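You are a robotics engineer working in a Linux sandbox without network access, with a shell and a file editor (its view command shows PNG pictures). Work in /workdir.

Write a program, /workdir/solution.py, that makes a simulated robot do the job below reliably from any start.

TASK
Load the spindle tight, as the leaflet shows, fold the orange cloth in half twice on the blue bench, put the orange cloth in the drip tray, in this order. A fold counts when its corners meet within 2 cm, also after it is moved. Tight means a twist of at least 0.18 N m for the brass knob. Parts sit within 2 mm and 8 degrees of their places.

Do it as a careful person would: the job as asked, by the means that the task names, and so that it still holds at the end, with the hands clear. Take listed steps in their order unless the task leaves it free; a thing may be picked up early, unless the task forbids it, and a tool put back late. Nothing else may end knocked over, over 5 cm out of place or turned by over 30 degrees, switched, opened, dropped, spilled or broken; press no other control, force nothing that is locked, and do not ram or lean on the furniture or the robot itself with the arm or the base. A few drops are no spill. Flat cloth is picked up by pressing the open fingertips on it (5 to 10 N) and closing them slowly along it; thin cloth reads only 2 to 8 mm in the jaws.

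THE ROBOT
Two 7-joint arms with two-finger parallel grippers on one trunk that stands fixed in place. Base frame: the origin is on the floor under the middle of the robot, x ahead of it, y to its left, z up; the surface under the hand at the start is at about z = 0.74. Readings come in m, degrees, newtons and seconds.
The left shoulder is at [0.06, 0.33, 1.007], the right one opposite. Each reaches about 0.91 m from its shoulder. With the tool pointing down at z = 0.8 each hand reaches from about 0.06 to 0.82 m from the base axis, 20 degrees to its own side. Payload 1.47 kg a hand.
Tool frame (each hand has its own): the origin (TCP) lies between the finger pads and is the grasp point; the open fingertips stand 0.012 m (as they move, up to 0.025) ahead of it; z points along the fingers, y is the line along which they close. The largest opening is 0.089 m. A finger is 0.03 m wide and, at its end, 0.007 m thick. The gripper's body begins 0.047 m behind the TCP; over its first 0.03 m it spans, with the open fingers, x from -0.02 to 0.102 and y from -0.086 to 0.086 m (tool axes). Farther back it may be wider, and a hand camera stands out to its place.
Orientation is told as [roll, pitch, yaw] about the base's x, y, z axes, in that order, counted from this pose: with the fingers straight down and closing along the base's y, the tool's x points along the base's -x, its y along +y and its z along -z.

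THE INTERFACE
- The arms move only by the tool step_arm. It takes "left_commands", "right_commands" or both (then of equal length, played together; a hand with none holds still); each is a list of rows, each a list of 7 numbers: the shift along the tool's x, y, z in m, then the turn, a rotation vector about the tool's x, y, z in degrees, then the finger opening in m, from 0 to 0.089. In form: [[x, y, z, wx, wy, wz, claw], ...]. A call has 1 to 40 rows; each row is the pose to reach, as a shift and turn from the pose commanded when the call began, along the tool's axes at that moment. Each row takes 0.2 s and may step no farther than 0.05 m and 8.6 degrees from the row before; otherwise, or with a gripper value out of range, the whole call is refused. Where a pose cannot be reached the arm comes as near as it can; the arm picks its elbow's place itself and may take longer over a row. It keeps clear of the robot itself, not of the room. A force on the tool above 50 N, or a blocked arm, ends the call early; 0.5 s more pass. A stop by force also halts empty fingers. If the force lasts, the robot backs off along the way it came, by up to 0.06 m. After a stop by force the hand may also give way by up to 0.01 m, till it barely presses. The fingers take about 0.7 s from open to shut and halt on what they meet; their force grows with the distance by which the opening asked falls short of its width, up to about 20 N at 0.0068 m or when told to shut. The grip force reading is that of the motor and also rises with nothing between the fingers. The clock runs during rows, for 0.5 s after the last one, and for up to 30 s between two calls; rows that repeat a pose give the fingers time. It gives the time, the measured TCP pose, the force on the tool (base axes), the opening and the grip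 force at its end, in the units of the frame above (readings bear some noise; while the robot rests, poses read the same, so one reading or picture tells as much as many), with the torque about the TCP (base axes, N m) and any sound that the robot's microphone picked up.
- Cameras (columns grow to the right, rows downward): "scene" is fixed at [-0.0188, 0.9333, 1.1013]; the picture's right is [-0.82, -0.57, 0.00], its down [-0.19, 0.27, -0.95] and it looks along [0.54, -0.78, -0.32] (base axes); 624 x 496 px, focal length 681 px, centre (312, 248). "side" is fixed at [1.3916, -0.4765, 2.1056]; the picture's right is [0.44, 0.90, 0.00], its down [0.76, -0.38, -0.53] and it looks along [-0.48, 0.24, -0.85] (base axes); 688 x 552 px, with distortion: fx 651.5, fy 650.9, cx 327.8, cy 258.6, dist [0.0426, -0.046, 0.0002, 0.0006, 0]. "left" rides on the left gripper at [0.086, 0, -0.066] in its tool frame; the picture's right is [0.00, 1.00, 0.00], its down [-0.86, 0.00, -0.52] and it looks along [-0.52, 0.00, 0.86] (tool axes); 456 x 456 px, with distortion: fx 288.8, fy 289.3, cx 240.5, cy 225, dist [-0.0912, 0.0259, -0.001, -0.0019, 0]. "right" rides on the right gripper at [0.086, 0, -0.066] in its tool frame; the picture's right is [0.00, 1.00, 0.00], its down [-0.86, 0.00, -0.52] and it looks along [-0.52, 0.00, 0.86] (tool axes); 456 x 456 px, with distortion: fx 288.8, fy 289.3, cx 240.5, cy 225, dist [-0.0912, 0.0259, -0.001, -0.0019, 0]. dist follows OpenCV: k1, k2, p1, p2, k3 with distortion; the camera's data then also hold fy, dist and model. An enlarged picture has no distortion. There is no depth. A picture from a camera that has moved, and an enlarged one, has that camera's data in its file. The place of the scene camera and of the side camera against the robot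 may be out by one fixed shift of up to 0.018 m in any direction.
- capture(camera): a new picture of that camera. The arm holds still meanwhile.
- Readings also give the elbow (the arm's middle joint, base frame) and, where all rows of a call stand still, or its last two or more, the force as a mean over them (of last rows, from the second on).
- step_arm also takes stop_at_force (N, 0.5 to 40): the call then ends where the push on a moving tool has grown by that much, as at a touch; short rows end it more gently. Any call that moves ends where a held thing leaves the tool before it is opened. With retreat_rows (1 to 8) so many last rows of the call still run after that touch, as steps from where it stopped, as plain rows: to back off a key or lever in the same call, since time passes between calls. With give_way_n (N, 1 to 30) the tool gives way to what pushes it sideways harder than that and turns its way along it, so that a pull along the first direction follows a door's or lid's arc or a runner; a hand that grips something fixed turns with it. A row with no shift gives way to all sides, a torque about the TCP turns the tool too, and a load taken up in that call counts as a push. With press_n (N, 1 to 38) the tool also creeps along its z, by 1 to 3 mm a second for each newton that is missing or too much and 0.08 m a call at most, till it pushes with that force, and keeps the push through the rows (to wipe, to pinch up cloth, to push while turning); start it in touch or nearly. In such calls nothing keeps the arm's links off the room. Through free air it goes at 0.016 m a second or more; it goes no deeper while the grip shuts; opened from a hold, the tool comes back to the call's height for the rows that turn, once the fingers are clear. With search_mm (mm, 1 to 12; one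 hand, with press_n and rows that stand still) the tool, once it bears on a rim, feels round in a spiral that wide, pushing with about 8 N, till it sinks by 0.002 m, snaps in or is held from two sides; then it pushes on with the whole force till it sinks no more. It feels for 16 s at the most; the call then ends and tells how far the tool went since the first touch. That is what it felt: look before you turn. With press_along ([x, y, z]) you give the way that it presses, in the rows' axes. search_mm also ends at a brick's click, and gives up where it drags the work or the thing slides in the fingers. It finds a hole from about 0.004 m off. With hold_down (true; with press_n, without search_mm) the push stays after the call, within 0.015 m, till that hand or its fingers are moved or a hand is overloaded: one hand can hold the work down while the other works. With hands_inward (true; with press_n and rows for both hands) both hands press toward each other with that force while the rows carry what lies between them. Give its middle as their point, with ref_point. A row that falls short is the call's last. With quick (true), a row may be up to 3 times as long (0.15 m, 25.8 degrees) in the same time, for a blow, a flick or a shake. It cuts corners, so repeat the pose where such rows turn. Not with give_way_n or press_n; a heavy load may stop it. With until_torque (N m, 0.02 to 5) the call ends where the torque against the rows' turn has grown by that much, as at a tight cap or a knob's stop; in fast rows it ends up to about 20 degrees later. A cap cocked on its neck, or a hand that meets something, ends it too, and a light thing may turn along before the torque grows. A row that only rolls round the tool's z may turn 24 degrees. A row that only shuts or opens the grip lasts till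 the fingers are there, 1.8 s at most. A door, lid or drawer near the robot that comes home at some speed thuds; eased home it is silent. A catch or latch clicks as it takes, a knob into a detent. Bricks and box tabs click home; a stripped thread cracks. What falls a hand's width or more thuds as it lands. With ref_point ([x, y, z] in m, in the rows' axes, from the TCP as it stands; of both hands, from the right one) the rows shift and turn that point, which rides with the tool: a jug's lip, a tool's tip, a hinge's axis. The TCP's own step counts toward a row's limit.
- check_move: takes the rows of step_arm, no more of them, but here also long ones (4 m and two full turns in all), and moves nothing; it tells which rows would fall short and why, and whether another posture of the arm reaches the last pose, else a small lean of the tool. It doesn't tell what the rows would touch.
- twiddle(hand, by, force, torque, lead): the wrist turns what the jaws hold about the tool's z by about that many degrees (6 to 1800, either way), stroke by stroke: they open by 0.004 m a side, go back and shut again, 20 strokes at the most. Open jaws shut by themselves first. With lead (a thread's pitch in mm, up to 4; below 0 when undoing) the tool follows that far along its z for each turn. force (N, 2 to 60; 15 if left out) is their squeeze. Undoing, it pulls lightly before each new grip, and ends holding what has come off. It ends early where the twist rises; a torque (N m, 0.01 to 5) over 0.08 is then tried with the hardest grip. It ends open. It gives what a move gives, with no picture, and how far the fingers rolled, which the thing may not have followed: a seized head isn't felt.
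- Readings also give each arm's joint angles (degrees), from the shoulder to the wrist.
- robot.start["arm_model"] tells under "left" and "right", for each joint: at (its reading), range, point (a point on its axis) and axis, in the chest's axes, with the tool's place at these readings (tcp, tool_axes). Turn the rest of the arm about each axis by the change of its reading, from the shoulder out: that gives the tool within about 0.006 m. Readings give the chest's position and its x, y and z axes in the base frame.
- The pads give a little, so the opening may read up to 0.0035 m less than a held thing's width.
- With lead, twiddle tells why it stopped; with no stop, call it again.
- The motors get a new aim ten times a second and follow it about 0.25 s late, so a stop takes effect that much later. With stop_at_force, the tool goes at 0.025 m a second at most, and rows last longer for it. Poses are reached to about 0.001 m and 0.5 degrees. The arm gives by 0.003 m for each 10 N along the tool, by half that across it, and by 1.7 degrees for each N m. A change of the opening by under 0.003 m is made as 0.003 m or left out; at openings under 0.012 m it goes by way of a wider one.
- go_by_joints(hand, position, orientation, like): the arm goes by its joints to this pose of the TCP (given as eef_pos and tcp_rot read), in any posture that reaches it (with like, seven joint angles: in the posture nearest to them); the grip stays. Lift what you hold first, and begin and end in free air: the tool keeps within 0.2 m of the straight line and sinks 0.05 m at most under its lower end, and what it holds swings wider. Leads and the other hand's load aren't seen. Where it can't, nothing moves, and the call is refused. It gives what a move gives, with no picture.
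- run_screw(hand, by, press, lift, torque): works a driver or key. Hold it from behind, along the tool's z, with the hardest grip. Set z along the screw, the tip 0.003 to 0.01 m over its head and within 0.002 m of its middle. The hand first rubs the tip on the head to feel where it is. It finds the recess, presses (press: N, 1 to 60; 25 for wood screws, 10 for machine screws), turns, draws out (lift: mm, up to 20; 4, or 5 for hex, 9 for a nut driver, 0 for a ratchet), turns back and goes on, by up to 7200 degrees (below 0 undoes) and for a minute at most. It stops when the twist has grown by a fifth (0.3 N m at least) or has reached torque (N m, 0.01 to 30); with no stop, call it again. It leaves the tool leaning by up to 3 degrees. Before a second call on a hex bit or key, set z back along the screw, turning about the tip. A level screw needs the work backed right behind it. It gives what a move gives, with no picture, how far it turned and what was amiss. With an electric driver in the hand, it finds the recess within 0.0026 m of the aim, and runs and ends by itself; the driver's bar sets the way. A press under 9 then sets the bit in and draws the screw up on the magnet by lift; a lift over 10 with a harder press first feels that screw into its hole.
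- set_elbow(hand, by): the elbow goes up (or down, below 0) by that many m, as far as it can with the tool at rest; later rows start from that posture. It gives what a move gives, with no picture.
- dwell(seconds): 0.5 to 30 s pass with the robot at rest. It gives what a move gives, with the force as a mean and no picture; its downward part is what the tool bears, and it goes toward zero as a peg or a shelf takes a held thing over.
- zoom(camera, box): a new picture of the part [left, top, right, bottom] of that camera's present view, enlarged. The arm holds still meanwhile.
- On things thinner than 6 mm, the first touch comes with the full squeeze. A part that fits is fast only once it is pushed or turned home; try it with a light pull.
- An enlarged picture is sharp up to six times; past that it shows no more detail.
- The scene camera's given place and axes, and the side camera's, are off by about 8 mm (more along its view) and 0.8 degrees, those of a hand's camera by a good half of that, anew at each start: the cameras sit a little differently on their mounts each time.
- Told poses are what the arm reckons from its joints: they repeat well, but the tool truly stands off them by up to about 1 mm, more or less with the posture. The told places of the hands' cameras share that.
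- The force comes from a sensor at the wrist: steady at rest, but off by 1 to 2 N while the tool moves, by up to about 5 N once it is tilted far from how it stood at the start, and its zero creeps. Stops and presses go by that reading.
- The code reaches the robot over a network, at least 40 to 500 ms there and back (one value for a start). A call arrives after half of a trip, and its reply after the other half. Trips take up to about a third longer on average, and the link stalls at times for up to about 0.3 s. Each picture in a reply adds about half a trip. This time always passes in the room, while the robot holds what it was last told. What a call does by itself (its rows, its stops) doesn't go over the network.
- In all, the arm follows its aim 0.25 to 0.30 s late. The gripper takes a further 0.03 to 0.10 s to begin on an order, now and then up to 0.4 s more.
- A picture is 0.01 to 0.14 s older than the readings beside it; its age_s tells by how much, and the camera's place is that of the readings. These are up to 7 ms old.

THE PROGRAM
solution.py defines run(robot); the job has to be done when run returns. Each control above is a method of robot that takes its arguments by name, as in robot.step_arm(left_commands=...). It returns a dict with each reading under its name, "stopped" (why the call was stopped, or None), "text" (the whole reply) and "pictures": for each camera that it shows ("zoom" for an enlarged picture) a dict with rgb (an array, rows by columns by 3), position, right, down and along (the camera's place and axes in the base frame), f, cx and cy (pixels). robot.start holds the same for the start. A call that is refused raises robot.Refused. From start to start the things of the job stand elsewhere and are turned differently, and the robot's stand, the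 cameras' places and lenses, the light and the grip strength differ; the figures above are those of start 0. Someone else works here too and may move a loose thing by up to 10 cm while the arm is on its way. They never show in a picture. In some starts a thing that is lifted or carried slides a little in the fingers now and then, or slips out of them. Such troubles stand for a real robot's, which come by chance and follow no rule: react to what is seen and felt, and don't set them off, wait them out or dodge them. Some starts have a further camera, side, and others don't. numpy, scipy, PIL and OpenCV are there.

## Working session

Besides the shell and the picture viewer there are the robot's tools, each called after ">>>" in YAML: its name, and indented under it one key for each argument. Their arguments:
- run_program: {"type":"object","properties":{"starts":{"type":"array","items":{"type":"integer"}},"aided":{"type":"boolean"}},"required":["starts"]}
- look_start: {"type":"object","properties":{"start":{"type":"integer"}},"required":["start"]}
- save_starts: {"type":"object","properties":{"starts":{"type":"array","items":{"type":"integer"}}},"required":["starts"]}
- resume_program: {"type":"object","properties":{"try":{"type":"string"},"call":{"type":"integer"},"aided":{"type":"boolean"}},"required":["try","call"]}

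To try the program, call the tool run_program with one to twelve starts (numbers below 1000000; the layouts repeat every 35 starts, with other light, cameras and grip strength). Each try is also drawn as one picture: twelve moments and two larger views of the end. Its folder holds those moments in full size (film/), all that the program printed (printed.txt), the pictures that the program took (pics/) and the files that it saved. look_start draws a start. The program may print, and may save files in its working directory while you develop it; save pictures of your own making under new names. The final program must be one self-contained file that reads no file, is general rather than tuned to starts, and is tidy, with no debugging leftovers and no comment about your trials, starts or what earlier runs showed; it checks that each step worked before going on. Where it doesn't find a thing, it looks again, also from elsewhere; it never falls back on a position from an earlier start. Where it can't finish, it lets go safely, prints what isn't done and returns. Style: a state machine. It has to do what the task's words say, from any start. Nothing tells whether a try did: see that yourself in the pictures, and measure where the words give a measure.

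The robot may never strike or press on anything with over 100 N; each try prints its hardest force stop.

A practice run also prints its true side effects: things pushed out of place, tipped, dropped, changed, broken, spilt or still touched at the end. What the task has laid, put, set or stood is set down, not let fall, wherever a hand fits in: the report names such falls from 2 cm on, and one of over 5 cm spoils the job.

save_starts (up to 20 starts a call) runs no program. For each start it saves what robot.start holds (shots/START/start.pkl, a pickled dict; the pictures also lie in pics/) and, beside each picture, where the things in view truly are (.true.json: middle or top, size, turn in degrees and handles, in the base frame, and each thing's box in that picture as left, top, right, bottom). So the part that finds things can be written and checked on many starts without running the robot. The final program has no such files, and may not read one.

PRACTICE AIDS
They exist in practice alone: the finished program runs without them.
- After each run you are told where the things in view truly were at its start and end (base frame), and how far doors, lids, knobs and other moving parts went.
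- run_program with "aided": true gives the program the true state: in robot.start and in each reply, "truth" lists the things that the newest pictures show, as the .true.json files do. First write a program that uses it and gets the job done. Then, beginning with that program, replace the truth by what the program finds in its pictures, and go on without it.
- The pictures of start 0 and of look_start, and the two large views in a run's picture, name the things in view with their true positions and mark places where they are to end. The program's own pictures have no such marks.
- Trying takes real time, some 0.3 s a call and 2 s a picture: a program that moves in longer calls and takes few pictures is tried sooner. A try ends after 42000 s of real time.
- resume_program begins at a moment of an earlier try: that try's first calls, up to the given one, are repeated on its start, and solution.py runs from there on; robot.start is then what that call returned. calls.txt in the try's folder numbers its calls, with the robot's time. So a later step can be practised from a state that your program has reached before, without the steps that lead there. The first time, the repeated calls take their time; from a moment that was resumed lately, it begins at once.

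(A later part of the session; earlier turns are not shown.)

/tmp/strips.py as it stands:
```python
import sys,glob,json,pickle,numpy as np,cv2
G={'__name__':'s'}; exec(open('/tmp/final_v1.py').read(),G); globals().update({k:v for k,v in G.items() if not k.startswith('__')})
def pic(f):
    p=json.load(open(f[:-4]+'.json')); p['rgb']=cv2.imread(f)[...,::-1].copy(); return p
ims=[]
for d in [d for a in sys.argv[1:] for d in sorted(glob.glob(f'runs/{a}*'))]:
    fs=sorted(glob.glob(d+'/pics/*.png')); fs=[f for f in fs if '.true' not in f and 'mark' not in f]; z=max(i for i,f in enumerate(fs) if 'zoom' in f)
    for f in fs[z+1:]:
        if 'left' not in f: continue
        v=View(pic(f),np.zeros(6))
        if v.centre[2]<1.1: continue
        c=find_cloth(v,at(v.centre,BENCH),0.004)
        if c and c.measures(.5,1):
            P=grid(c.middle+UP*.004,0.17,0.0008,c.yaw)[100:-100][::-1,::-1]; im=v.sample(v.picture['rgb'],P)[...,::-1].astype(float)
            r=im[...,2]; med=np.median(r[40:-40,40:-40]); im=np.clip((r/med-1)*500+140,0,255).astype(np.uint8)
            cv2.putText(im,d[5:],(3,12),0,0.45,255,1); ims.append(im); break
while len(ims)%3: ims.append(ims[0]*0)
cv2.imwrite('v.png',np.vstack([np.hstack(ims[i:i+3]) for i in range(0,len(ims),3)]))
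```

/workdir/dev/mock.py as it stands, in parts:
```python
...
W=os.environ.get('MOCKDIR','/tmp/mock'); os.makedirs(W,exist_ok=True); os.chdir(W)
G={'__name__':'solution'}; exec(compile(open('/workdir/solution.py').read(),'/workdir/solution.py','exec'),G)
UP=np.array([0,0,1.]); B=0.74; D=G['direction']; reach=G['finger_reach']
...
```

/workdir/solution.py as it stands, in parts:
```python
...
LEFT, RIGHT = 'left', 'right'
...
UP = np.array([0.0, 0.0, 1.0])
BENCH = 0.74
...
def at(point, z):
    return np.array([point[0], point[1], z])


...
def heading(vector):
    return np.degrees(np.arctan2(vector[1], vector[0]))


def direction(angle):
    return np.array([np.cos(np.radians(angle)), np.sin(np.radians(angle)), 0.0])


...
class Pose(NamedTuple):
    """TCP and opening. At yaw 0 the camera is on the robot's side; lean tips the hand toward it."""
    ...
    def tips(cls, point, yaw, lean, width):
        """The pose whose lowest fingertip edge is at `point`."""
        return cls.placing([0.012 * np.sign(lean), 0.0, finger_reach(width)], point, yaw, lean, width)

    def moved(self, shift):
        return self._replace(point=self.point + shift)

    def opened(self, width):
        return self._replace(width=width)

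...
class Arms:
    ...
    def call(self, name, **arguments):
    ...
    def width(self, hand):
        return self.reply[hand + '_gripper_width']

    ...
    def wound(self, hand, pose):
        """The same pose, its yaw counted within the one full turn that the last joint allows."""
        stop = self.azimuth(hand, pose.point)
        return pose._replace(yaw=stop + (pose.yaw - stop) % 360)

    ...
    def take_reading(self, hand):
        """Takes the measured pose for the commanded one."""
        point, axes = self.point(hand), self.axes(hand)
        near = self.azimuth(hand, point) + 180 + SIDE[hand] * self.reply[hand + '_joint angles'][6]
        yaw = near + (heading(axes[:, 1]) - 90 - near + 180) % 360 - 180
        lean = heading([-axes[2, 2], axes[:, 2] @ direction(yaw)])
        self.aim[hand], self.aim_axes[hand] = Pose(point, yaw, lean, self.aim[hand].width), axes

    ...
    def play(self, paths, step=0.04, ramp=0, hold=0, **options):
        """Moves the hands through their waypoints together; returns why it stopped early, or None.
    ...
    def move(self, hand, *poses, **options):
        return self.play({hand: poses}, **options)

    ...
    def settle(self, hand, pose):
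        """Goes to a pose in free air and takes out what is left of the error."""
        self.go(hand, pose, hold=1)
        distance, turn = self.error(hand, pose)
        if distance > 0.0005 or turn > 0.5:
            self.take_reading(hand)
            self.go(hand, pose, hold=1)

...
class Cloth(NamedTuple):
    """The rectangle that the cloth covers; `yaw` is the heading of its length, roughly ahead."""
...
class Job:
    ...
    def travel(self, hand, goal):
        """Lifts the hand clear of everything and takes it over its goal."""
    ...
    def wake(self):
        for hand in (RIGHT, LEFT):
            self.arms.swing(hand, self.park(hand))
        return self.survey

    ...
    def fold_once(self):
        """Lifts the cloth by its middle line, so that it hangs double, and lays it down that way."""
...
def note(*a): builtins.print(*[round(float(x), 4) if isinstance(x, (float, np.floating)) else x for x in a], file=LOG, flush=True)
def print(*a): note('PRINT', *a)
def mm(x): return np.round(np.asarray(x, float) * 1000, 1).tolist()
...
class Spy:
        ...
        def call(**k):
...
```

```bash
cd /workdir && cat > src/s_pinch4.py <<'EOF'
def true_strip(job):
    for cam in ('scene', 'right', 'left'):
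        T = [t for t in job.arms.call('capture', camera=cam)['truth'] if t['name'] == 'orange cloth']
        if T: return np.array(T[0]['own_corners'])
def START(job):
    arms = job.arms; job.wake(); job.tight = True; job.loaded = 7; G = globals()
    C = np.array([t for t in arms.robot.start['truth'] if t['name'] == 'orange cloth'][0]['own_corners'])
    yaw = (heading(C[2] + C[3] - C[0] - C[1]) + 45) % 90 - 45
    job.cloth = c = Cloth(at(C.mean(0), BENCH), yaw, 0.298, 0.294); k0 = int(arms.robot.start['pictures']['left']['rgb'].sum())
    def across(view, p, yaw):
        m = (C[0] + C[3]) / 2 if (p - c.middle) @ c.left > 0 else (C[1] + C[2]) / 2
        return p + c.ahead * ((m - p) @ c.ahead + 0.0015), 0.295
    G['cloth_has_moved'] = lambda *a: False; G['cloth_across'] = across; job.eyes.look = lambda h: None; job.views = [None]
    job.fold_once(); order = np.random.default_rng(k0).permutation(len(VARIANTS_)); C = true_strip(job)
    for k, which in enumerate(order):
        V = dict(press=9, ramp=12, wn=0.04, wf=0.04, lean=0.0, inset=0.015, first=0.0); V.update(eval(f'dict({VARIANTS_[which]})'))
        yaw = heading(C[0] + C[3] - C[1] - C[2]) - 90; ahead, left = direction(yaw), direction(yaw + 90)
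        edge = at(C.mean(0), BENCH) + ahead * 0.0052 + left * 0.0; near, far = LEFT, RIGHT
        P = {near: arms.wound(near, Pose.tips(edge - ahead * 0.147, yaw, 18.0, V['wn'])), far: arms.wound(far, Pose.tips(edge - ahead * V['inset'], yaw + 180, V['lean'], V['wf']))}
        if k == 0:
            for h in sorted(P): job.travel(h, P[h])
        for h in P: arms.settle(h, P[h].moved(UP * 0.025))
        def close(H):
            arms.play({h: [P[h].moved(UP * 0.012)] for h in H}, stop_at_force=6)
            arms.play({h: [arms.aim[h]] for h in H}, hold=6, press_n=V['press'])
            shut = {h: arms.aim[h].opened(0.0) for h in H}
            if arms.play({h: [shut[h]] for h in H}, ramp=V['ramp'], hold=2, press_n=V['press']): arms.play({h: [shut[h]] for h in H}, hold=2)
            return shut
        if V['first']:
            shut = close([near]); arms.move(near, shut[near].moved(UP * V['first']), step=0.01, hold=2); shut.update(close([far]))
        else: shut = close(list(P))
        for _ in range(3):
            if not arms.play({h: [shut[h].moved(UP * 0.019)] for h in P}, step=0.02, hold=2): break
        for h in P: arms.take_reading(h)
        W = [arms.width(h) for h in P]; D = true_strip(job)
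        arms.play({h: [shut[h].moved(UP * 0.003)] for h in P}, step=0.01)
        arms.play({h: [arms.aim[h]] for h in P}, hold=3, press_n=V['press'])
        arms.play({h: [arms.aim[h].opened(P[h].width)] for h in P}, ramp=8, hold=2, press_n=V['press'])
        for h in P: arms.take_reading(h)
        arms.play({h: [arms.aim[h].moved(UP * 0.03)] for h in P}, hold=1)
        span = lambda X: [round(1000 * (X[0] - X[1]) @ left), round(1000 * (X[3] - X[2]) @ left)]
        E = true_strip(job)
        note('V', repr((int(which), k, mm(W), span(C), span(D), span(E), round(500 * (C[0] + C[1] - C[2] - C[3]) @ ahead, 1).item()))); C = E
EOF
cat > src/s_spec.py <<'EOF'
VARIANTS_ = ['', 'press=16', 'lean=-15,inset=0.028', 'lean=15,inset=0.008', 'press=16,lean=15,inset=0.008', 'ramp=36', 'first=0.02', 'press=16,inset=0.028']
EOF
cat > lv <<'EOF'
#!/usr/bin/env python3
import sys,glob,re,numpy as np
R=[]
for f in sorted(glob.glob(f'/workdir/runs/{sys.argv[1]}*/dbg.txt')):
    V=eval(re.search(r'VARIANTS_ = (.*)',open(f.replace('dbg.txt','solution.py')).read())[1]); T=open(f).read()
    r=[eval(l[2:]) for l in T.split('\n') if l.startswith('V ')]; R+=r
    print(f.split('/')[3][9:],r[0][6] if r else T[-200:],' '.join(f"{'ABCDEFGHIJKL'[x[0]]}{x[2][1]}/{(x[3][1]-x[4][1])-(x[3][0]-x[4][0])}" for x in r), r[-1][5] if r else '')
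for i,v in enumerate(V):
    r=[x for x in R if x[0]==i]; s=np.array([(x[3][1]-x[4][1])-(x[3][0]-x[4][0]) for x in r]); d=np.array([(x[3][1]-x[5][1])-(x[3][0]-x[5][0]) for x in r])
    print('ABCDEFGHIJKL'[i],v,'slip',sorted(s.tolist()),'mean %.1f'%s.mean(),'left over %.1f'%d.mean())
EOF
chmod +x lv; ./bld a_core b_view c_vision d_job z_dev s_spec s_pinch4
```

```text
(no output)
```

>>> run_program:
  starts: [200,201,202,203,204,205,206,207,209,211,212,214]
  aided: true

```text
start 200: the program ran to its end; ended at 343 s after 138 calls; force stops 0; side effects: none; picture: runs/075_start200/film.png
truly, at the start (base frame, m): dipping spindle middle [0.316, 0.334, 0.795], turned 141.0 degrees; white spacer middle [0.283, 0.144, 0.747], turned -83.0 degrees; large stator middle [0.577, 0.213, 0.75], turned 83.0 degrees; white spacer middle [0.454, 0.249, 0.747], turned -151.0 degrees; medium stator middle [0.541, 0.134, 0.748], turned 94.0 degrees; white spacer middle [0.341, 0.084, 0.747], turned 148.0 degrees; small stator middle [0.521, 0.396, 0.747], turned 19.0 degrees; brass knob middle [0.258, 0.248, 0.751], turned -110.0 degrees; orange cloth middle [0.416, -0.115, 0.741], its own corners [[0.303, 0.059, 0.741], [0.239, -0.222, 0.741], [0.529, -0.289, 0.741], [0.589, -0.012, 0.741]], 100% lying open; blue bench top [0.55, -0.1, 0.74], turned -90.0 degrees; drip tray top [0.498, -0.487, 0.744], turned -116.0 degrees; leaflet middle [0.753, 0.235, 0.873], turned -91.0 degrees
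truly, at the end (base frame, m): dipping spindle middle [0.316, 0.334, 0.795], turned 141.0 degrees; white spacer middle [0.283, 0.144, 0.747], turned -83.0 degrees; large stator middle [0.577, 0.213, 0.75], turned 83.0 degrees; white spacer middle [0.454, 0.249, 0.747], turned -151.0 degrees; medium stator middle [0.541, 0.134, 0.748], turned 94.0 degrees; white spacer middle [0.341, 0.084, 0.747], turned 148.0 degrees; small stator middle [0.521, 0.396, 0.747], turned 19.0 degrees; brass knob middle [0.258, 0.248, 0.751], turned -110.0 degrees; orange cloth middle [0.48, -0.131, 0.746], its own corners [[0.556, -0.025, 0.741], [0.559, -0.23, 0.741], [0.56, -0.231, 0.743], [0.553, -0.029, 0.743]], 40% lying open; blue bench top [0.55, -0.1, 0.74], turned -90.0 degrees; drip tray top [0.498, -0.487, 0.744], turned -116.0 degrees; drip tray middle [0.498, -0.487, 0.75], turned -116.0 degrees; leaflet middle [0.753, 0.235, 0.873], turned -91.0 degrees

start 201: the program ran to its end; ended at 310 s after 139 calls; force stops 0; side effects: dip cloth is still touched; picture: runs/075_start201/film.png
truly, at the start (base frame, m): dipping spindle middle [0.593, 0.109, 0.795], turned -146.0 degrees; white spacer middle [0.559, 0.201, 0.747], turned 96.0 degrees; large stator middle [0.471, 0.25, 0.75], turned -134.0 degrees; white spacer middle [0.48, 0.145, 0.747], turned -62.0 degrees; medium stator middle [0.63, 0.276, 0.748], turned -77.0 degrees; white spacer middle [0.401, 0.242, 0.747], turned 39.0 degrees; small stator middle [0.402, 0.151, 0.747], turned 98.0 degrees; brass knob middle [0.351, 0.421, 0.751], turned -159.0 degrees; orange cloth middle [0.502, -0.145, 0.741], its own corners [[0.347, -0.007, 0.741], [0.36, -0.296, 0.741], [0.658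, -0.282, 0.741], [0.641, 0.001, 0.741]], 100% lying open; blue bench top [0.6, -0.1, 0.74], turned -90.0 degrees; drip tray top [0.414, -0.419, 0.744], turned -97.0 degrees; leaflet middle [0.798, 0.203, 0.873], turned -84.0 degrees; drip tray middle [0.414, -0.419, 0.75], turned -97.0 degrees
truly, at the end (base frame, m): dipping spindle middle [0.593, 0.109, 0.795], turned -146.0 degrees; white spacer middle [0.559, 0.201, 0.747], turned 96.0 degrees; large stator middle [0.471, 0.25, 0.75], turned -134.0 degrees; white spacer middle [0.48, 0.145, 0.747], turned -62.0 degrees; medium stator middle [0.63, 0.276, 0.748], turned -77.0 degrees; white spacer middle [0.401, 0.242, 0.747], turned 39.0 degrees; small stator middle [0.402, 0.151, 0.747], turned 98.0 degrees; brass knob middle [0.351, 0.421, 0.751], turned -159.0 degrees; orange cloth middle [0.495, -0.147, 0.747], its own corners [[0.522, -0.022, 0.741], [0.591, -0.228, 0.741], [0.592, -0.229, 0.743], [0.519, -0.024, 0.743]], 38% lying open; blue bench top [0.6, -0.1, 0.74], turned -90.0 degrees; drip tray top [0.414, -0.419, 0.744], turned -97.0 degrees; drip tray middle [0.414, -0.419, 0.75], turned -97.0 degrees; leaflet middle [0.798, 0.203, 0.873], turned -84.0 degrees

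start 202: the program ran to its end; ended at 297 s after 137 calls; force stops 0; side effects: none; picture: runs/075_start202/film.png
truly, at the start (base frame, m): dipping spindle middle [0.676, 0.164, 0.795], turned 7.0 degrees; white spacer middle [0.591, 0.143, 0.747], turned -60.0 degrees; large stator middle [0.394, 0.397, 0.75], turned 116.0 degrees; white spacer middle [0.487, 0.371, 0.747], turned 74.0 degrees; medium stator middle [0.407, 0.284, 0.748], turned -122.0 degrees; white spacer middle [0.391, 0.164, 0.747], turned -64.0 degrees; small stator middle [0.727, 0.354, 0.747], turned -7.0 degrees; brass knob middle [0.552, 0.256, 0.751], turned -96.0 degrees; orange cloth middle [0.469, -0.026, 0.741], its own corners [[0.315, 0.114, 0.741], [0.325, -0.175, 0.741], [0.623, -0.165, 0.741], [0.61, 0.118, 0.741]], 100% lying open; blue bench top [0.65, -0.05, 0.74], turned -90.0 degrees; drip tray top [0.472, -0.414, 0.744], turned -72.0 degrees
truly, at the end (base frame, m): dipping spindle middle [0.676, 0.164, 0.795], turned 7.0 degrees; white spacer middle [0.591, 0.143, 0.747], turned -60.0 degrees; large stator middle [0.394, 0.397, 0.75], turned 116.0 degrees; white spacer middle [0.487, 0.371, 0.747], turned 74.0 degrees; medium stator middle [0.407, 0.284, 0.748], turned -122.0 degrees; white spacer middle [0.391, 0.164, 0.747], turned -64.0 degrees; small stator middle [0.727, 0.354, 0.747], turned -7.0 degrees; brass knob middle [0.552, 0.256, 0.751], turned -96.0 degrees; orange cloth middle [0.491, -0.031, 0.746], its own corners [[0.535, 0.102, 0.741], [0.583, -0.134, 0.741], [0.583, -0.135, 0.743], [0.534, 0.098, 0.743]], 42% lying open; blue bench top [0.65, -0.05, 0.74], turned -90.0 degrees; drip tray top [0.472, -0.414, 0.744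], turned -72.0 degrees; drip tray middle [0.472, -0.414, 0.75], turned -72.0 degrees; leaflet middle [0.867, 0.245, 0.873], turned -89.0 degrees

start 203: the program ran to its end; ended at 312 s after 137 calls; force stops 0; side effects: none; picture: runs/075_start203/film.png
truly, at the start (base frame, m): dipping spindle middle [0.468, 0.16, 0.795], turned -137.0 degrees; white spacer middle [0.455, 0.373, 0.747], turned -92.0 degrees; large stator middle [0.364, 0.342, 0.75], turned -133.0 degrees; white spacer middle [0.392, 0.241, 0.747], turned 40.0 degrees; medium stator middle [0.563, 0.316, 0.748], turned -68.0 degrees; white spacer middle [0.253, 0.128, 0.747], turned 50.0 degrees; small stator middle [0.566, 0.452, 0.747], turned -155.0 degrees; brass knob middle [0.27, 0.24, 0.751], turned -23.0 degrees; orange cloth middle [0.426, -0.094, 0.741], its own corners [[0.264, 0.036, 0.741], [0.291, -0.252, 0.741], [0.588, -0.224, 0.741], [0.558, 0.058, 0.741]], 100% lying open; blue bench top [0.55, -0.05, 0.74], turned -90.0 degrees; drip tray top [0.461, -0.418, 0.744], turned -124.0 degrees; leaflet middle [0.719, 0.276, 0.873], turned -87.0 degrees
truly, at the end (base frame, m): dipping spindle middle [0.468, 0.16, 0.795], turned -137.0 degrees; white spacer middle [0.455, 0.373, 0.747], turned -92.0 degrees; large stator middle [0.364, 0.342, 0.75], turned -133.0 degrees; white spacer middle [0.392, 0.241, 0.747], turned 40.0 degrees; medium stator middle [0.563, 0.316, 0.748], turned -68.0 degrees; white spacer middle [0.253, 0.128, 0.747], turned 50.0 degrees; small stator middle [0.566, 0.452, 0.747], turned -155.0 degrees; brass knob middle [0.27, 0.24, 0.751], turned -23.0 degrees; orange cloth middle [0.485, -0.092, 0.744], its own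 corners [[0.511, 0.045, 0.741], [0.588, -0.181, 0.741], [0.589, -0.179, 0.742], [0.51, 0.04, 0.743]], 42% lying open; blue bench top [0.55, -0.05, 0.74], turned -90.0 degrees; drip tray top [0.461, -0.418, 0.744], turned -124.0 degrees; drip tray middle [0.461, -0.418, 0.75], turned -124.0 degrees; leaflet middle [0.719, 0.276, 0.873], turned -87.0 degrees

start 204: the program ran to its end; ended at 191 s after 84 calls; force stops 0; side effects: dip cloth is still touched; picture: runs/075_start204/film.png
truly, at the start (base frame, m): dipping spindle middle [0.425, 0.301, 0.795], turned -131.0 degrees; white spacer middle [0.368, 0.214, 0.747], turned -71.0 degrees; large stator middle [0.633, 0.32, 0.75], turned 9.0 degrees; white spacer middle [0.33, 0.409, 0.747], turned 98.0 degrees; medium stator middle [0.537, 0.315, 0.748], turned 119.0 degrees; white spacer middle [0.431, 0.553, 0.747], turned -127.0 degrees; small stator middle [0.324, 0.322, 0.747], turned 92.0 degrees; brass knob middle [0.521, 0.22, 0.751], turned -66.0 degrees; orange cloth middle [0.511, -0.01, 0.741], its own corners [[0.336, 0.101, 0.741], [0.395, -0.182, 0.741], [0.687, -0.12, 0.741], [0.625, 0.157, 0.741]], 100% lying open; blue bench top [0.6, 0.0, 0.74], turned -90.0 degrees; drip tray top [0.519, -0.342, 0.744], turned -53.0 degrees; drip tray middle [0.519, -0.342, 0.75], turned -53.0 degrees; leaflet middle [0.816, 0.305, 0.873], turned -92.0 degrees
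truly, at the end (base frame, m): dipping spindle middle [0.425, 0.301, 0.795], turned -131.0 degrees; white spacer middle [0.368, 0.214, 0.747], turned -71.0 degrees; large stator middle [0.633, 0.32, 0.75], turned 9.0 degrees; white spacer middle [0.33, 0.409, 0.747], turned 98.0 degrees; medium stator middle [0.537, 0.315, 0.748], turned 119.0 degrees; white spacer middle [0.431, 0.553, 0.747], turned -127.0 degrees; small stator middle [0.324, 0.322, 0.747], turned 92.0 degrees; brass knob middle [0.521, 0.22, 0.751], turned -66.0 degrees; orange cloth middle [0.486, -0.016, 0.743], its own corners [[0.505, 0.139, 0.741], [0.6, -0.124, 0.741], [0.605, -0.107, 0.742], [0.505, 0.13, 0.743]], 49% lying open; blue bench top [0.6, 0.0, 0.74], turned -90.0 degrees; drip tray top [0.519, -0.342, 0.744], turned -53.0 degrees; drip tray middle [0.519, -0.342, 0.75], turned -53.0 degrees; leaflet middle [0.816, 0.305, 0.873], turned -92.0 degrees

start 205: the program ran to its end; ended at 200 s after 93 calls; force stops 0; side effects: none; picture: runs/075_start205/film.png
truly, at the start (base frame, m): dipping spindle middle [0.314, 0.337, 0.795], turned 168.0 degrees; white spacer middle [0.383, 0.067, 0.747], turned -154.0 degrees; large stator middle [0.59, 0.311, 0.75], turned -145.0 degrees; white spacer middle [0.381, 0.149, 0.747], turned 8.0 degrees; medium stator middle [0.499, 0.256, 0.748], turned -129.0 degrees; white spacer middle [0.483, 0.132, 0.747], turned 180.0 degrees; small stator middle [0.432, 0.196, 0.747], turned -20.0 degrees; brass knob middle [0.56, 0.132, 0.751], turned 100.0 degrees; orange cloth middle [0.419, -0.096, 0.741], its own corners [[0.265, 0.043, 0.741], [0.276, -0.246, 0.741], [0.573, -0.235, 0.741], [0.56, 0.048,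 0.741]], 100% lying open; blue bench top [0.6, -0.1, 0.74], turned -90.0 degrees; drip tray top [0.495, -0.416, 0.744], turned -62.0 degrees
truly, at the end (base frame, m): dipping spindle middle [0.314, 0.337, 0.795], turned 168.0 degrees; white spacer middle [0.383, 0.067, 0.747], turned -154.0 degrees; large stator middle [0.59, 0.311, 0.75], turned -145.0 degrees; white spacer middle [0.381, 0.149, 0.747], turned 8.0 degrees; medium stator middle [0.499, 0.256, 0.748], turned -129.0 degrees; white spacer middle [0.483, 0.132, 0.747], turned 180.0 degrees; small stator middle [0.432, 0.196, 0.747], turned -20.0 degrees; brass knob middle [0.56, 0.132, 0.751], turned 100.0 degrees; orange cloth middle [0.469, -0.097, 0.743], its own corners [[0.503, 0.05, 0.741], [0.567, -0.209, 0.741], [0.567, -0.208, 0.743], [0.503, 0.045, 0.743]], 46% lying open; blue bench top [0.6, -0.1, 0.74], turned -90.0 degrees; drip tray top [0.495, -0.416, 0.744], turned -62.0 degrees; leaflet middle [0.767, 0.118, 0.873], turned -92.0 degrees; drip tray middle [0.495, -0.416, 0.75], turned -62.0 degrees

start 206: the program ran to its end; ended at 306 s after 127 calls; force stops 0; side effects: none; picture: runs/075_start206/film.png
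truly, at the start (base frame, m): dipping spindle middle [0.373, 0.436, 0.795], turned 19.0 degrees; white spacer middle [0.583, 0.433, 0.747], turned 55.0 degrees; large stator middle [0.527, 0.159, 0.75], turned -33.0 degrees; white spacer middle [0.526, 0.266, 0.747], turned 124.0 degrees; medium stator middle [0.519, 0.378, 0.748], turned -105.0 degrees; white spacer middle [0.676, 0.103, 0.747], turned -177.0 degrees; small stator middle [0.466, 0.265, 0.747], turned 48.0 degrees; brass knob middle [0.579, 0.311, 0.751], turned 109.0 degrees; orange cloth middle [0.56, -0.088, 0.741], its own corners [[0.388, 0.027, 0.741], [0.44, -0.256, 0.741], [0.733, -0.203, 0.741], [0.679, 0.075, 0.741]], 100% lying open; blue bench top [0.65, -0.05, 0.74], turned -90.0 degrees; drip tray top [0.509, -0.398, 0.744], turned -64.0 degrees
truly, at the end (base frame, m): dipping spindle middle [0.373, 0.436, 0.795], turned 19.0 degrees; white spacer middle [0.583, 0.433, 0.747], turned 55.0 degrees; large stator middle [0.527, 0.159, 0.75], turned -33.0 degrees; white spacer middle [0.526, 0.266, 0.747], turned 124.0 degrees; medium stator middle [0.519, 0.378, 0.748], turned -105.0 degrees; white spacer middle [0.676, 0.103, 0.747], turned -177.0 degrees; small stator middle [0.466, 0.265, 0.747], turned 48.0 degrees; brass knob middle [0.579, 0.311, 0.751], turned 109.0 degrees; orange cloth middle [0.521, -0.104, 0.745], its own corners [[0.537, 0.033, 0.741], [0.631, -0.188, 0.741], [0.633, -0.169, 0.742], [0.536, 0.027, 0.743]], 42% lying open; blue bench top [0.65, -0.05, 0.74], turned -90.0 degrees; drip tray top [0.509, -0.398, 0.744], turned -64.0 degrees; drip tray middle [0.509, -0.398, 0.75], turned -64.0 degrees; leaflet middle [0.84, 0.213, 0.873], turned -90.0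 degrees

start 207: the program ran to its end; ended at 274 s after 138 calls; force stops 0; side effects: dip cloth is still touched; picture: runs/075_start207/film.png
truly, at the start (base frame, m): dipping spindle middle [0.373, 0.216, 0.795], turned 7.0 degrees; white spacer middle [0.304, 0.118, 0.747], turned -155.0 degrees; large stator middle [0.526, 0.44, 0.75], turned -35.0 degrees; white spacer middle [0.288, 0.338, 0.747], turned 34.0 degrees; medium stator middle [0.284, 0.259, 0.748], turned -158.0 degrees; white spacer middle [0.568, 0.188, 0.747], turned -165.0 degrees; small stator middle [0.451, 0.44, 0.747], turned 159.0 degrees; brass knob middle [0.438, 0.366, 0.751], turned 122.0 degrees; orange cloth middle [0.464, -0.065, 0.741], its own corners [[0.33, 0.093, 0.741], [0.302, -0.194, 0.741], [0.598, -0.223, 0.741], [0.623, 0.06, 0.741]], 100% lying open; blue bench top [0.55, -0.05, 0.74], turned -90.0 degrees; drip tray top [0.406, -0.406, 0.744], turned -108.0 degrees; leaflet middle [0.75, 0.203, 0.873], turned -82.0 degrees
truly, at the end (base frame, m): dipping spindle middle [0.373, 0.216, 0.795], turned 7.0 degrees; white spacer middle [0.304, 0.118, 0.747], turned -155.0 degrees; large stator middle [0.526, 0.44, 0.75], turned -35.0 degrees; white spacer middle [0.288, 0.338, 0.747], turned 34.0 degrees; medium stator middle [0.284, 0.259, 0.748], turned -158.0 degrees; white spacer middle [0.568, 0.188, 0.747], turned -165.0 degrees; small stator middle [0.451, 0.44, 0.747], turned 159.0 degrees; brass knob middle [0.438, 0.366, 0.751], turned 122.0 degrees; orange cloth middle [0.494, -0.069, 0.747], its own corners [[0.543, 0.05, 0.741], [0.58, -0.155, 0.741], [0.581, -0.153, 0.742], [0.541, 0.046, 0.743]], 37% lying open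; blue bench top [0.55, -0.05, 0.74], turned -90.0 degrees; drip tray top [0.406, -0.406, 0.744], turned -108.0 degrees; leaflet middle [0.75, 0.203, 0.873], turned -82.0 degrees; drip tray middle [0.406, -0.406, 0.75], turned -108.0 degrees

start 209: the program ran to its end; ended at 178 s after 65 calls; force stops 0; side effects: none; picture: runs/075_start209/film.png
truly, at the start (base frame, m): dipping spindle middle [0.431, 0.261, 0.795], turned -48.0 degrees; white spacer middle [0.605, 0.191, 0.747], turned -63.0 degrees; large stator middle [0.618, 0.25, 0.75], turned 170.0 degrees; white spacer middle [0.348, 0.228, 0.747], turned 137.0 degrees; medium stator middle [0.495, 0.386, 0.748], turned -151.0 degrees; white spacer middle [0.471, 0.136, 0.747], turned -30.0 degrees; small stator middle [0.398, 0.147, 0.747], turned 155.0 degrees; brass knob middle [0.608, 0.146, 0.751], turned -106.0 degrees; orange cloth middle [0.49, -0.078, 0.741], its own corners [[0.329, 0.052, 0.741], [0.355, -0.235, 0.741], [0.652, -0.208, 0.741], [0.623, 0.075, 0.741]], 100% lying open; blue bench top [0.65, -0.05, 0.74], turned -90.0 degrees; drip tray top [0.59, -0.376, 0.744], turned -72.0 degrees; drip tray middle [0.59, -0.376, 0.75], turned -72.0 degrees
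truly, at the end (base frame, m): dipping spindle middle [0.431, 0.261, 0.795], turned -48.0 degrees; white spacer middle [0.605, 0.191, 0.747], turned -63.0 degrees; large stator middle [0.618, 0.25, 0.75], turned 170.0 degrees; white spacer middle [0.348, 0.228, 0.747], turned 137.0 degrees; medium stator middle [0.495, 0.386, 0.748], turned -151.0 degrees; white spacer middle [0.471, 0.136, 0.747], turned -30.0 degrees; small stator middle [0.398, 0.147, 0.747], turned 155.0 degrees; brass knob middle [0.608, 0.146, 0.751], turned -106.0 degrees; orange cloth middle [0.484, -0.081, 0.746], its own corners [[0.529, 0.049, 0.741], [0.572, -0.184, 0.741], [0.573, -0.183, 0.742], [0.529, 0.045, 0.743]], 42% lying open; blue bench top [0.65, -0.05, 0.74], turned -90.0 degrees; drip tray top [0.59, -0.376, 0.744], turned -72.0 degrees; drip tray middle [0.59, -0.376, 0.75], turned -72.0 degrees; leaflet middle [0.831, 0.161, 0.873], turned -100.0 degrees

start 211: the program ran to its end; ended at 182 s after 83 calls; force stops 0; side effects: dip cloth is still touched; picture: runs/075_start211/film.png
truly, at the start (base frame, m): dipping spindle middle [0.522, 0.353, 0.795], turned 2.0 degrees; white spacer middle [0.336, 0.17, 0.747], turned -94.0 degrees; large stator middle [0.546, 0.117, 0.75], turned 91.0 degrees; white spacer middle [0.568, 0.232, 0.747], turned -135.0 degrees; medium stator middle [0.338, 0.302, 0.748], turned 107.0 degrees; white spacer middle [0.568, 0.186, 0.747], turned 140.0 degrees; small stator middle [0.482, 0.198, 0.747], turned -11.0 degrees; brass knob middle [0.38, 0.07, 0.751], turned -130.0 degrees; orange cloth middle [0.428, -0.146, 0.741], its own corners [[0.296, 0.014, 0.741], [0.265, -0.273, 0.741], [0.561,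 -0.305, 0.741], [0.588, -0.023, 0.741]], 100% lying open; blue bench top [0.55, -0.1, 0.74], turned -90.0 degrees; drip tray top [0.444, -0.431, 0.744], turned -88.0 degrees; drip tray middle [0.444, -0.431, 0.75], turned -88.0 degrees; leaflet middle [0.757, 0.189, 0.873], turned -96.0 degrees
truly, at the end (base frame, m): dipping spindle middle [0.522, 0.353, 0.795], turned 2.0 degrees; white spacer middle [0.336, 0.17, 0.747], turned -94.0 degrees; large stator middle [0.546, 0.117, 0.75], turned 91.0 degrees; white spacer middle [0.568, 0.232, 0.747], turned -135.0 degrees; medium stator middle [0.338, 0.302, 0.748], turned 107.0 degrees; white spacer middle [0.568, 0.186, 0.747], turned 140.0 degrees; small stator middle [0.482, 0.198, 0.747], turned -11.0 degrees; brass knob middle [0.38, 0.07, 0.751], turned -130.0 degrees; orange cloth middle [0.464, -0.154, 0.744], its own corners [[0.511, -0.008, 0.741], [0.546, -0.285, 0.741], [0.552, -0.275, 0.742], [0.51, -0.013, 0.743]], 46% lying open; blue bench top [0.55, -0.1, 0.74], turned -90.0 degrees; drip tray middle [0.444, -0.431, 0.75], turned -88.0 degrees; leaflet middle [0.757, 0.189, 0.873], turned -96.0 degrees

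start 212: the program ran to its end; ended at 179 s after 83 calls; force stops 0; side effects: none; picture: runs/075_start212/film.png
truly, at the start (base frame, m): dipping spindle middle [0.548, 0.15, 0.795], turned 102.0 degrees; white spacer middle [0.549, 0.277, 0.747], turned -178.0 degrees; large stator middle [0.662, 0.201, 0.75], turned -27.0 degrees; white spacer middle [0.702, 0.383, 0.747], turned 164.0 degrees; medium stator middle [0.458, 0.221, 0.748], turned -178.0 degrees; white spacer middle [0.545, 0.374, 0.747], turned 70.0 degrees; small stator middle [0.347, 0.154, 0.747], turned 149.0 degrees; brass knob middle [0.451, 0.156, 0.751], turned 81.0 degrees; orange cloth middle [0.573, -0.084, 0.741], its own corners [[0.421, 0.057, 0.741], [0.428, -0.232, 0.741], [0.725, -0.225, 0.741], [0.716, 0.059, 0.741]], 100% lying open; blue bench top [0.65, -0.05, 0.74], turned -90.0 degrees; drip tray top [0.621, -0.349, 0.744], turned -91.0 degrees; drip tray middle [0.621, -0.349, 0.75], turned -91.0 degrees
truly, at the end (base frame, m): dipping spindle middle [0.548, 0.15, 0.795], turned 102.0 degrees; white spacer middle [0.549, 0.277, 0.747], turned -178.0 degrees; large stator middle [0.662, 0.201, 0.75], turned -27.0 degrees; white spacer middle [0.702, 0.383, 0.747], turned 164.0 degrees; medium stator middle [0.458, 0.221, 0.748], turned -178.0 degrees; white spacer middle [0.545, 0.374, 0.747], turned 70.0 degrees; small stator middle [0.347, 0.154, 0.747], turned 149.0 degrees; brass knob middle [0.451, 0.156, 0.751], turned 81.0 degrees; orange cloth middle [0.527, -0.09, 0.745], its own corners [[0.577, 0.039, 0.741], [0.617, -0.194, 0.741], [0.618, -0.194, 0.743], [0.575, 0.036, 0.743]], 43% lying open; blue bench top [0.65, -0.05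, 0.74], turned -90.0 degrees; drip tray top [0.621, -0.349, 0.744], turned -91.0 degrees; drip tray middle [0.621, -0.349, 0.75], turned -91.0 degrees; leaflet middle [0.862, 0.226, 0.873], turned -92.0 degrees

start 214: the program ran to its end; ended at 225 s after 107 calls; force stops 0; side effects: dip cloth is still touched; picture: runs/075_start214/film.png
truly, at the start (base frame, m): dipping spindle middle [0.346, 0.17, 0.795], turned 110.0 degrees; white spacer middle [0.237, 0.098, 0.747], turned -141.0 degrees; large stator middle [0.476, 0.114, 0.75], turned -16.0 degrees; white spacer middle [0.404, 0.028, 0.747], turned -97.0 degrees; medium stator middle [0.463, 0.275, 0.748], turned -55.0 degrees; white spacer middle [0.546, 0.055, 0.747], turned -29.0 degrees; small stator middle [0.283, 0.263, 0.747], turned -148.0 degrees; brass knob middle [0.47, 0.214, 0.751], turned 57.0 degrees; orange cloth middle [0.379, -0.179, 0.741], its own corners [[0.224, -0.042, 0.741], [0.237, -0.33, 0.741], [0.535, -0.316, 0.741], [0.518, -0.033, 0.741]], 100% lying open; blue bench top [0.55, -0.15, 0.74], turned -90.0 degrees; drip tray top [0.43, -0.535, 0.744], turned -71.0 degrees; leaflet middle [0.738, 0.141, 0.873], turned -87.0 degrees; drip tray middle [0.43, -0.535, 0.75], turned -71.0 degrees
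truly, at the end (base frame, m): dipping spindle middle [0.346, 0.17, 0.795], turned 110.0 degrees; white spacer middle [0.237, 0.098, 0.747], turned -141.0 degrees; large stator middle [0.476, 0.114, 0.75], turned -16.0 degrees; white spacer middle [0.404, 0.028, 0.747], turned -97.0 degrees; medium stator middle [0.463, 0.275, 0.748], turned -55.0 degrees; white spacer middle [0.546, 0.055, 0.747], turned -29.0 degrees; small stator middle [0.283, 0.263, 0.747], turned -148.0 degrees; brass knob middle [0.47, 0.214, 0.751], turned 57.0 degrees; orange cloth middle [0.433, -0.189, 0.744], its own corners [[0.472, -0.06, 0.741], [0.511, -0.291, 0.741], [0.512, -0.29, 0.743], [0.47, -0.062, 0.743]], 38% lying open; blue bench top [0.55, -0.15, 0.74], turned -90.0 degrees; drip tray top [0.43, -0.535, 0.744], turned -71.0 degrees; drip tray middle [0.43, -0.535, 0.75], turned -71.0 degrees; leaflet middle [0.738, 0.141, 0.873], turned -87.0 degrees
```

```bash
cd /workdir; ./lv 075
```

```text
200 -1.7 D5.3/0 H5.3/-1 A5.0/-1 G5.6/-1 E7.3/1 C5.3/0 F5.0/-1 B4.3/-1 [205, 202]
201 -1.9 C4.8/-1 G6.0/0 H6.0/-1 F5.2/0 B5.2/-1 A4.8/-1 E4.8/0 D4.8/-2 [217, 217]
202 -1.4 E4.8/0 C6.0/-1 H6.9/-1 B4.8/0 A14.1/0 G6.0/0 D5.1/0 F5.1/2 [241, 238]
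203 -2.2 C5.2/1 F6.5/1 B6.5/-1 E4.7/-1 A5.2/1 D5.7/0 G5.7/2 H4.7/-1 [239, 233]
204 -2.0 F3.5/3 G11.7/4 E4.3/8 C3.9/-1 [280, 257]
205 -0.8 A5.7/2 F6.0/0 H5.7/0 D4.4/-1 C5.2/0 [267, 261]
206 -1.7 G2.9/0 C4.4/1 D3.3/3 B2.9/0 F8.4/0 E4.0/5 H4.4/2 [240, 218]
207 -1.2 A5.8/1 F8.3/0 D5.1/0 C5.1/2 E6.1/3 G4.8/2 H4.8/0 B4.8/-2 [208, 203]
209 -2.8 H4.7/0 E4.3/0 C4.7/0 [237, 232]
211 -4.1 G2.9/1 D3.6/-3 B2.9/3 C3.6/4 [279, 265]
212 -2.4 E5.3/0 G4.3/-6 B4.3/0 C4.7/1 [236, 234]
214 -1.9 B4.9/0 A4.9/0 E4.9/0 H4.9/0 F14.1/-3 C8.4/1 [234, 232]
A  slip [-1, -1, 0, 0, 1, 1, 2] mean 0.3 left over -0.7
B press=16 slip [-2, -1, -1, -1, 0, 0, 0, 0, 3] mean -0.2 left over 0.6
C lean=-15,inset=0.028 slip [-1, -1, -1, 0, 0, 0, 1, 1, 1, 1, 2, 4] mean 0.6 left over 0.2
D lean=15,inset=0.008 slip [-3, -2, -1, 0, 0, 0, 0, 3] mean -0.4 left over -0.6
E press=16,lean=15,inset=0.008 slip [-1, 0, 0, 0, 0, 0, 1, 3, 5, 8] mean 1.6 left over 1.0
F ramp=36 slip [-3, -1, 0, 0, 0, 0, 1, 2, 3] mean 0.2 left over -0.9
G first=0.02 slip [-6, -1, 0, 0, 0, 1, 2, 2, 4] mean 0.2 left over 0.2
H press=16,inset=0.028 slip [-1, -1, -1, -1, 0, 0, 0, 0, 2] mean -0.2 left over 0.3
```

```bash
cd /workdir && ./xp 'press=16,inset=0.028'
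```

```text
(no output)
```

>>> resume_program:
  try: "063_start138"
  call: 293
  aided: true

```text
start 138: the program ran to its end; ended at 644 s after 20 calls; force stops 0; side effects: none; picture: runs/076_start138/film.png
truly, at the start (base frame, m): dipping spindle middle [0.535, 0.353, 0.795], turned 107.0 degrees; white spacer middle [0.4, 0.38, 0.747], turned 149.0 degrees; large stator middle [0.541, 0.251, 0.75], turned 124.0 degrees; white spacer middle [0.259, 0.32, 0.747], turned -22.0 degrees; medium stator middle [0.312, 0.308, 0.748], turned -92.0 degrees; white spacer middle [0.563, 0.179, 0.747], turned -107.0 degrees; small stator middle [0.31, 0.148, 0.747], turned 67.0 degrees; brass knob middle [0.372, 0.29, 0.751], turned 34.0 degrees; orange cloth middle [0.443, -0.077, 0.741], its own corners [[0.295, 0.068, 0.741], [0.293, -0.22, 0.741], [0.591, -0.222, 0.741], [0.59, 0.061, 0.741]], 98% lying open; blue bench top [0.55, -0.05, 0.74], turned -90.0 degrees; drip tray top [0.387, -0.427, 0.744], turned -94.0 degrees; leaflet middle [0.731, 0.254, 0.873], turned -93.0 degrees; drip tray middle [0.387, -0.427, 0.75], turned -94.0 degrees
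truly, at the end (base frame, m): dipping spindle middle [0.535, 0.355, 0.795], turned 107.0 degrees; large stator middle [0.535, 0.355, 0.772], turned -134.0 degrees; white spacer middle [0.535, 0.355, 0.82], turned -20.0 degrees; medium stator middle [0.535, 0.355, 0.804], turned 9.0 degrees; small stator middle [0.535, 0.354, 0.834], turned 75.0 degrees; brass knob middle [0.535, 0.355, 0.853], turned 12.0 degrees; orange cloth middle [0.462, -0.054, 0.745], its own corners [[0.529, 0.023, 0.742], [0.523, 0.019, 0.741], [0.538, -0.002, 0.741], [0.534, 0.013, 0.746]], 27% lying open; blue bench top [0.55, -0.05, 0.74], turned -90.0 degrees; drip tray top [0.387, -0.427, 0.744], turned -94.0 degrees; drip tray middle [0.387, -0.427, 0.75], turned -94.0 degrees
```

>>> resume_program:
  try: "063_start114"
  call: 408
  aided: true

```text
start 114: the program ran to its end; ended at 911 s after 20 calls; force stops 0; side effects: none; picture: runs/077_start114/film.png
truly, at the start (base frame, m): dipping spindle middle [0.57, 0.218, 0.795], turned 51.0 degrees; white spacer middle [0.45, 0.308, 0.747], turned -107.0 degrees; large stator middle [0.606, 0.063, 0.75], turned 178.0 degrees; white spacer middle [0.272, 0.135, 0.747], turned 5.0 degrees; medium stator middle [0.525, 0.111, 0.748], turned -61.0 degrees; white spacer middle [0.394, 0.151, 0.747], turned -33.0 degrees; small stator middle [0.293, 0.409, 0.747], turned -172.0 degrees; brass knob middle [0.436, 0.223, 0.751], turned -91.0 degrees; orange cloth middle [0.445, -0.127, 0.741], its own corners [[0.322, 0.04, 0.741], [0.275, -0.245, 0.741], [0.568, -0.294, 0.741], [0.612, -0.014, 0.741]], 100% lying open; blue bench top [0.55, -0.1, 0.74], turned -90.0 degrees; drip tray top [0.415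, -0.487, 0.744], turned -55.0 degrees; leaflet middle [0.756, 0.149, 0.873], turned -93.0 degrees; drip tray middle [0.415, -0.487, 0.75], turned -55.0 degrees
truly, at the end (base frame, m): dipping spindle middle [0.57, 0.22, 0.795], turned 51.0 degrees; white spacer middle [0.571, 0.22, 0.755], turned -143.0 degrees; large stator middle [0.57, 0.22, 0.772], turned 172.0 degrees; white spacer middle [0.571, 0.22, 0.82], turned 82.0 degrees; medium stator middle [0.57, 0.219, 0.804], turned -63.0 degrees; white spacer middle [0.57, 0.219, 0.789], turned -40.0 degrees; small stator middle [0.57, 0.22, 0.834], turned -90.0 degrees; brass knob middle [0.57, 0.22, 0.853], turned 23.0 degrees; orange cloth middle [0.462, -0.103, 0.744], its own corners [[0.54, -0.035, 0.744], [0.536, -0.04, 0.742], [0.538, -0.05, 0.741], [0.537, -0.041, 0.746]], 26% lying open; blue bench top [0.55, -0.1, 0.74], turned -90.0 degrees; drip tray top [0.415, -0.487, 0.744], turned -55.0 degrees; drip tray middle [0.415, -0.487, 0.75], turned -55.0 degrees
```

```bash
cd /workdir; ./lx 76; grep -h "press_n': \(16\|9\)" runs/07[2-7]_start1[13]*/trace.txt | grep ' 14 ' | cut -c1-130
```

```text
076_start138 press=16,inset=0.028 z [0.9,2.5] [.27,.32]  (65,78 59,74 75,53 70,68) far 27
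077_start114 press=16,inset=0.028 z [1.4,2.3] [.36,.36]  (73,76 70,70 73,61 71,70) far 15
11 626.2 step_arm l 14 {'press_n': 16} [0.4039, -0.0763, 0.7682] [-0.7, -18.5, 0.7] [0.9, 2.4, 16.3] 0.0036 20.1 [58, 25, -6, 124,
11 626.2 step_arm r 14 {'press_n': 16} [0.527, -0.0707, 0.7674] [-0.2, 0.3, -179.6] [-0.6, -0.1, 16.1] 0.0027 9.5 [2, 33, 29, 113,
11 621.0 step_arm l 14 {'press_n': 9} [0.4012, -0.075, 0.7685] [-0.5, -18.4, 0.6] [-0.3, 2.3, 10.6] 0.0036 20.8 [59, 25, -7, 124, 
17 636.2 step_arm r 14 {'press_n': 9} [0.5246, -0.0717, 0.7675] [-0.3, 0.1, -179.5] [-0.4, 0.6, 9.2] 0.0032 10.2 [1, 32, 30, 114, 
11 625.3 step_arm l 14 {'press_n': 9} [0.4012, -0.0753, 0.768] [-0.2, -17.9, 0.4] [0.0, 2.1, 8.9] 0.0048 3.7 [58, 25, -6, 124, -30
11 625.3 step_arm r 14 {'press_n': 9} [0.5265, -0.0725, 0.7687] [-0.1, -14.8, -179.5] [-0.2, -0.5, 9.2] 0.0027 11.7 [3, 40, 28, 98
11 619.1 step_arm l 14 {'press_n': 16} [0.4037, -0.0768, 0.7679] [-0.4, -18.5, 0.7] [0.2, 3.5, 18.3] 0.0036 19.7 [59, 25, -7, 123,
11 619.1 step_arm r 14 {'press_n': 16} [0.5137, -0.0709, 0.767] [-0.5, 0.7, -179.6] [-0.5, 1.0, 16.4] 0.0036 15.8 [1, 31, 30, 116,
11 884.7 step_arm l 14 {'press_n': 16} [0.3991, -0.1211, 0.7684] [-0.9, -18.2, -5.0] [-0.4, 1.8, 16.7] 0.0039 22.1 [61, 30, -6, 11
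11 884.7 step_arm r 14 {'press_n': 16} [0.5092, -0.1261, 0.7671] [-0.5, 1.1, 175.1] [1.3, 0.4, 15.5] 0.0036 15.0 [-5, 26, 29, 124,
```

```bash
cd /workdir && python3 /tmp/strips.py 055 062 && python3 - <<'EOF'
import cv2,numpy as np
im=cv2.imread('/workdir/v.png',0); h=226 if im.shape[0]%226==0 else 225; w=im.shape[1]//3; n=im.shape[0]//h
T=[im[i*h:(i+1)*h,j*w:(j+1)*w] for i in range(n) for j in range(3)]
T=[cv2.resize(t,None,fx=.5,fy=.5,interpolation=cv2.INTER_AREA) for t in T]
while len(T)%6: T.append(T[0]*0)
top=np.vstack([np.hstack(T[i:i+6]) for i in range(0,len(T),6)])
import glob
P=[]
for s,n in ((114,444),(138,320),(105,263)):
    P.append(cv2.resize(cv2.imread(f'/workdir/runs/063_start{s}/pics/{n}_left.png'),(top.shape[1]//3,top.shape[1]//3)))
P=np.hstack(P); cv2.imwrite('/workdir/v.png',np.vstack([cv2.cvtColor(top,cv2.COLOR_GRAY2BGR)[:,:P.shape[1]],P]))
EOF
```

```text
(no output)
```

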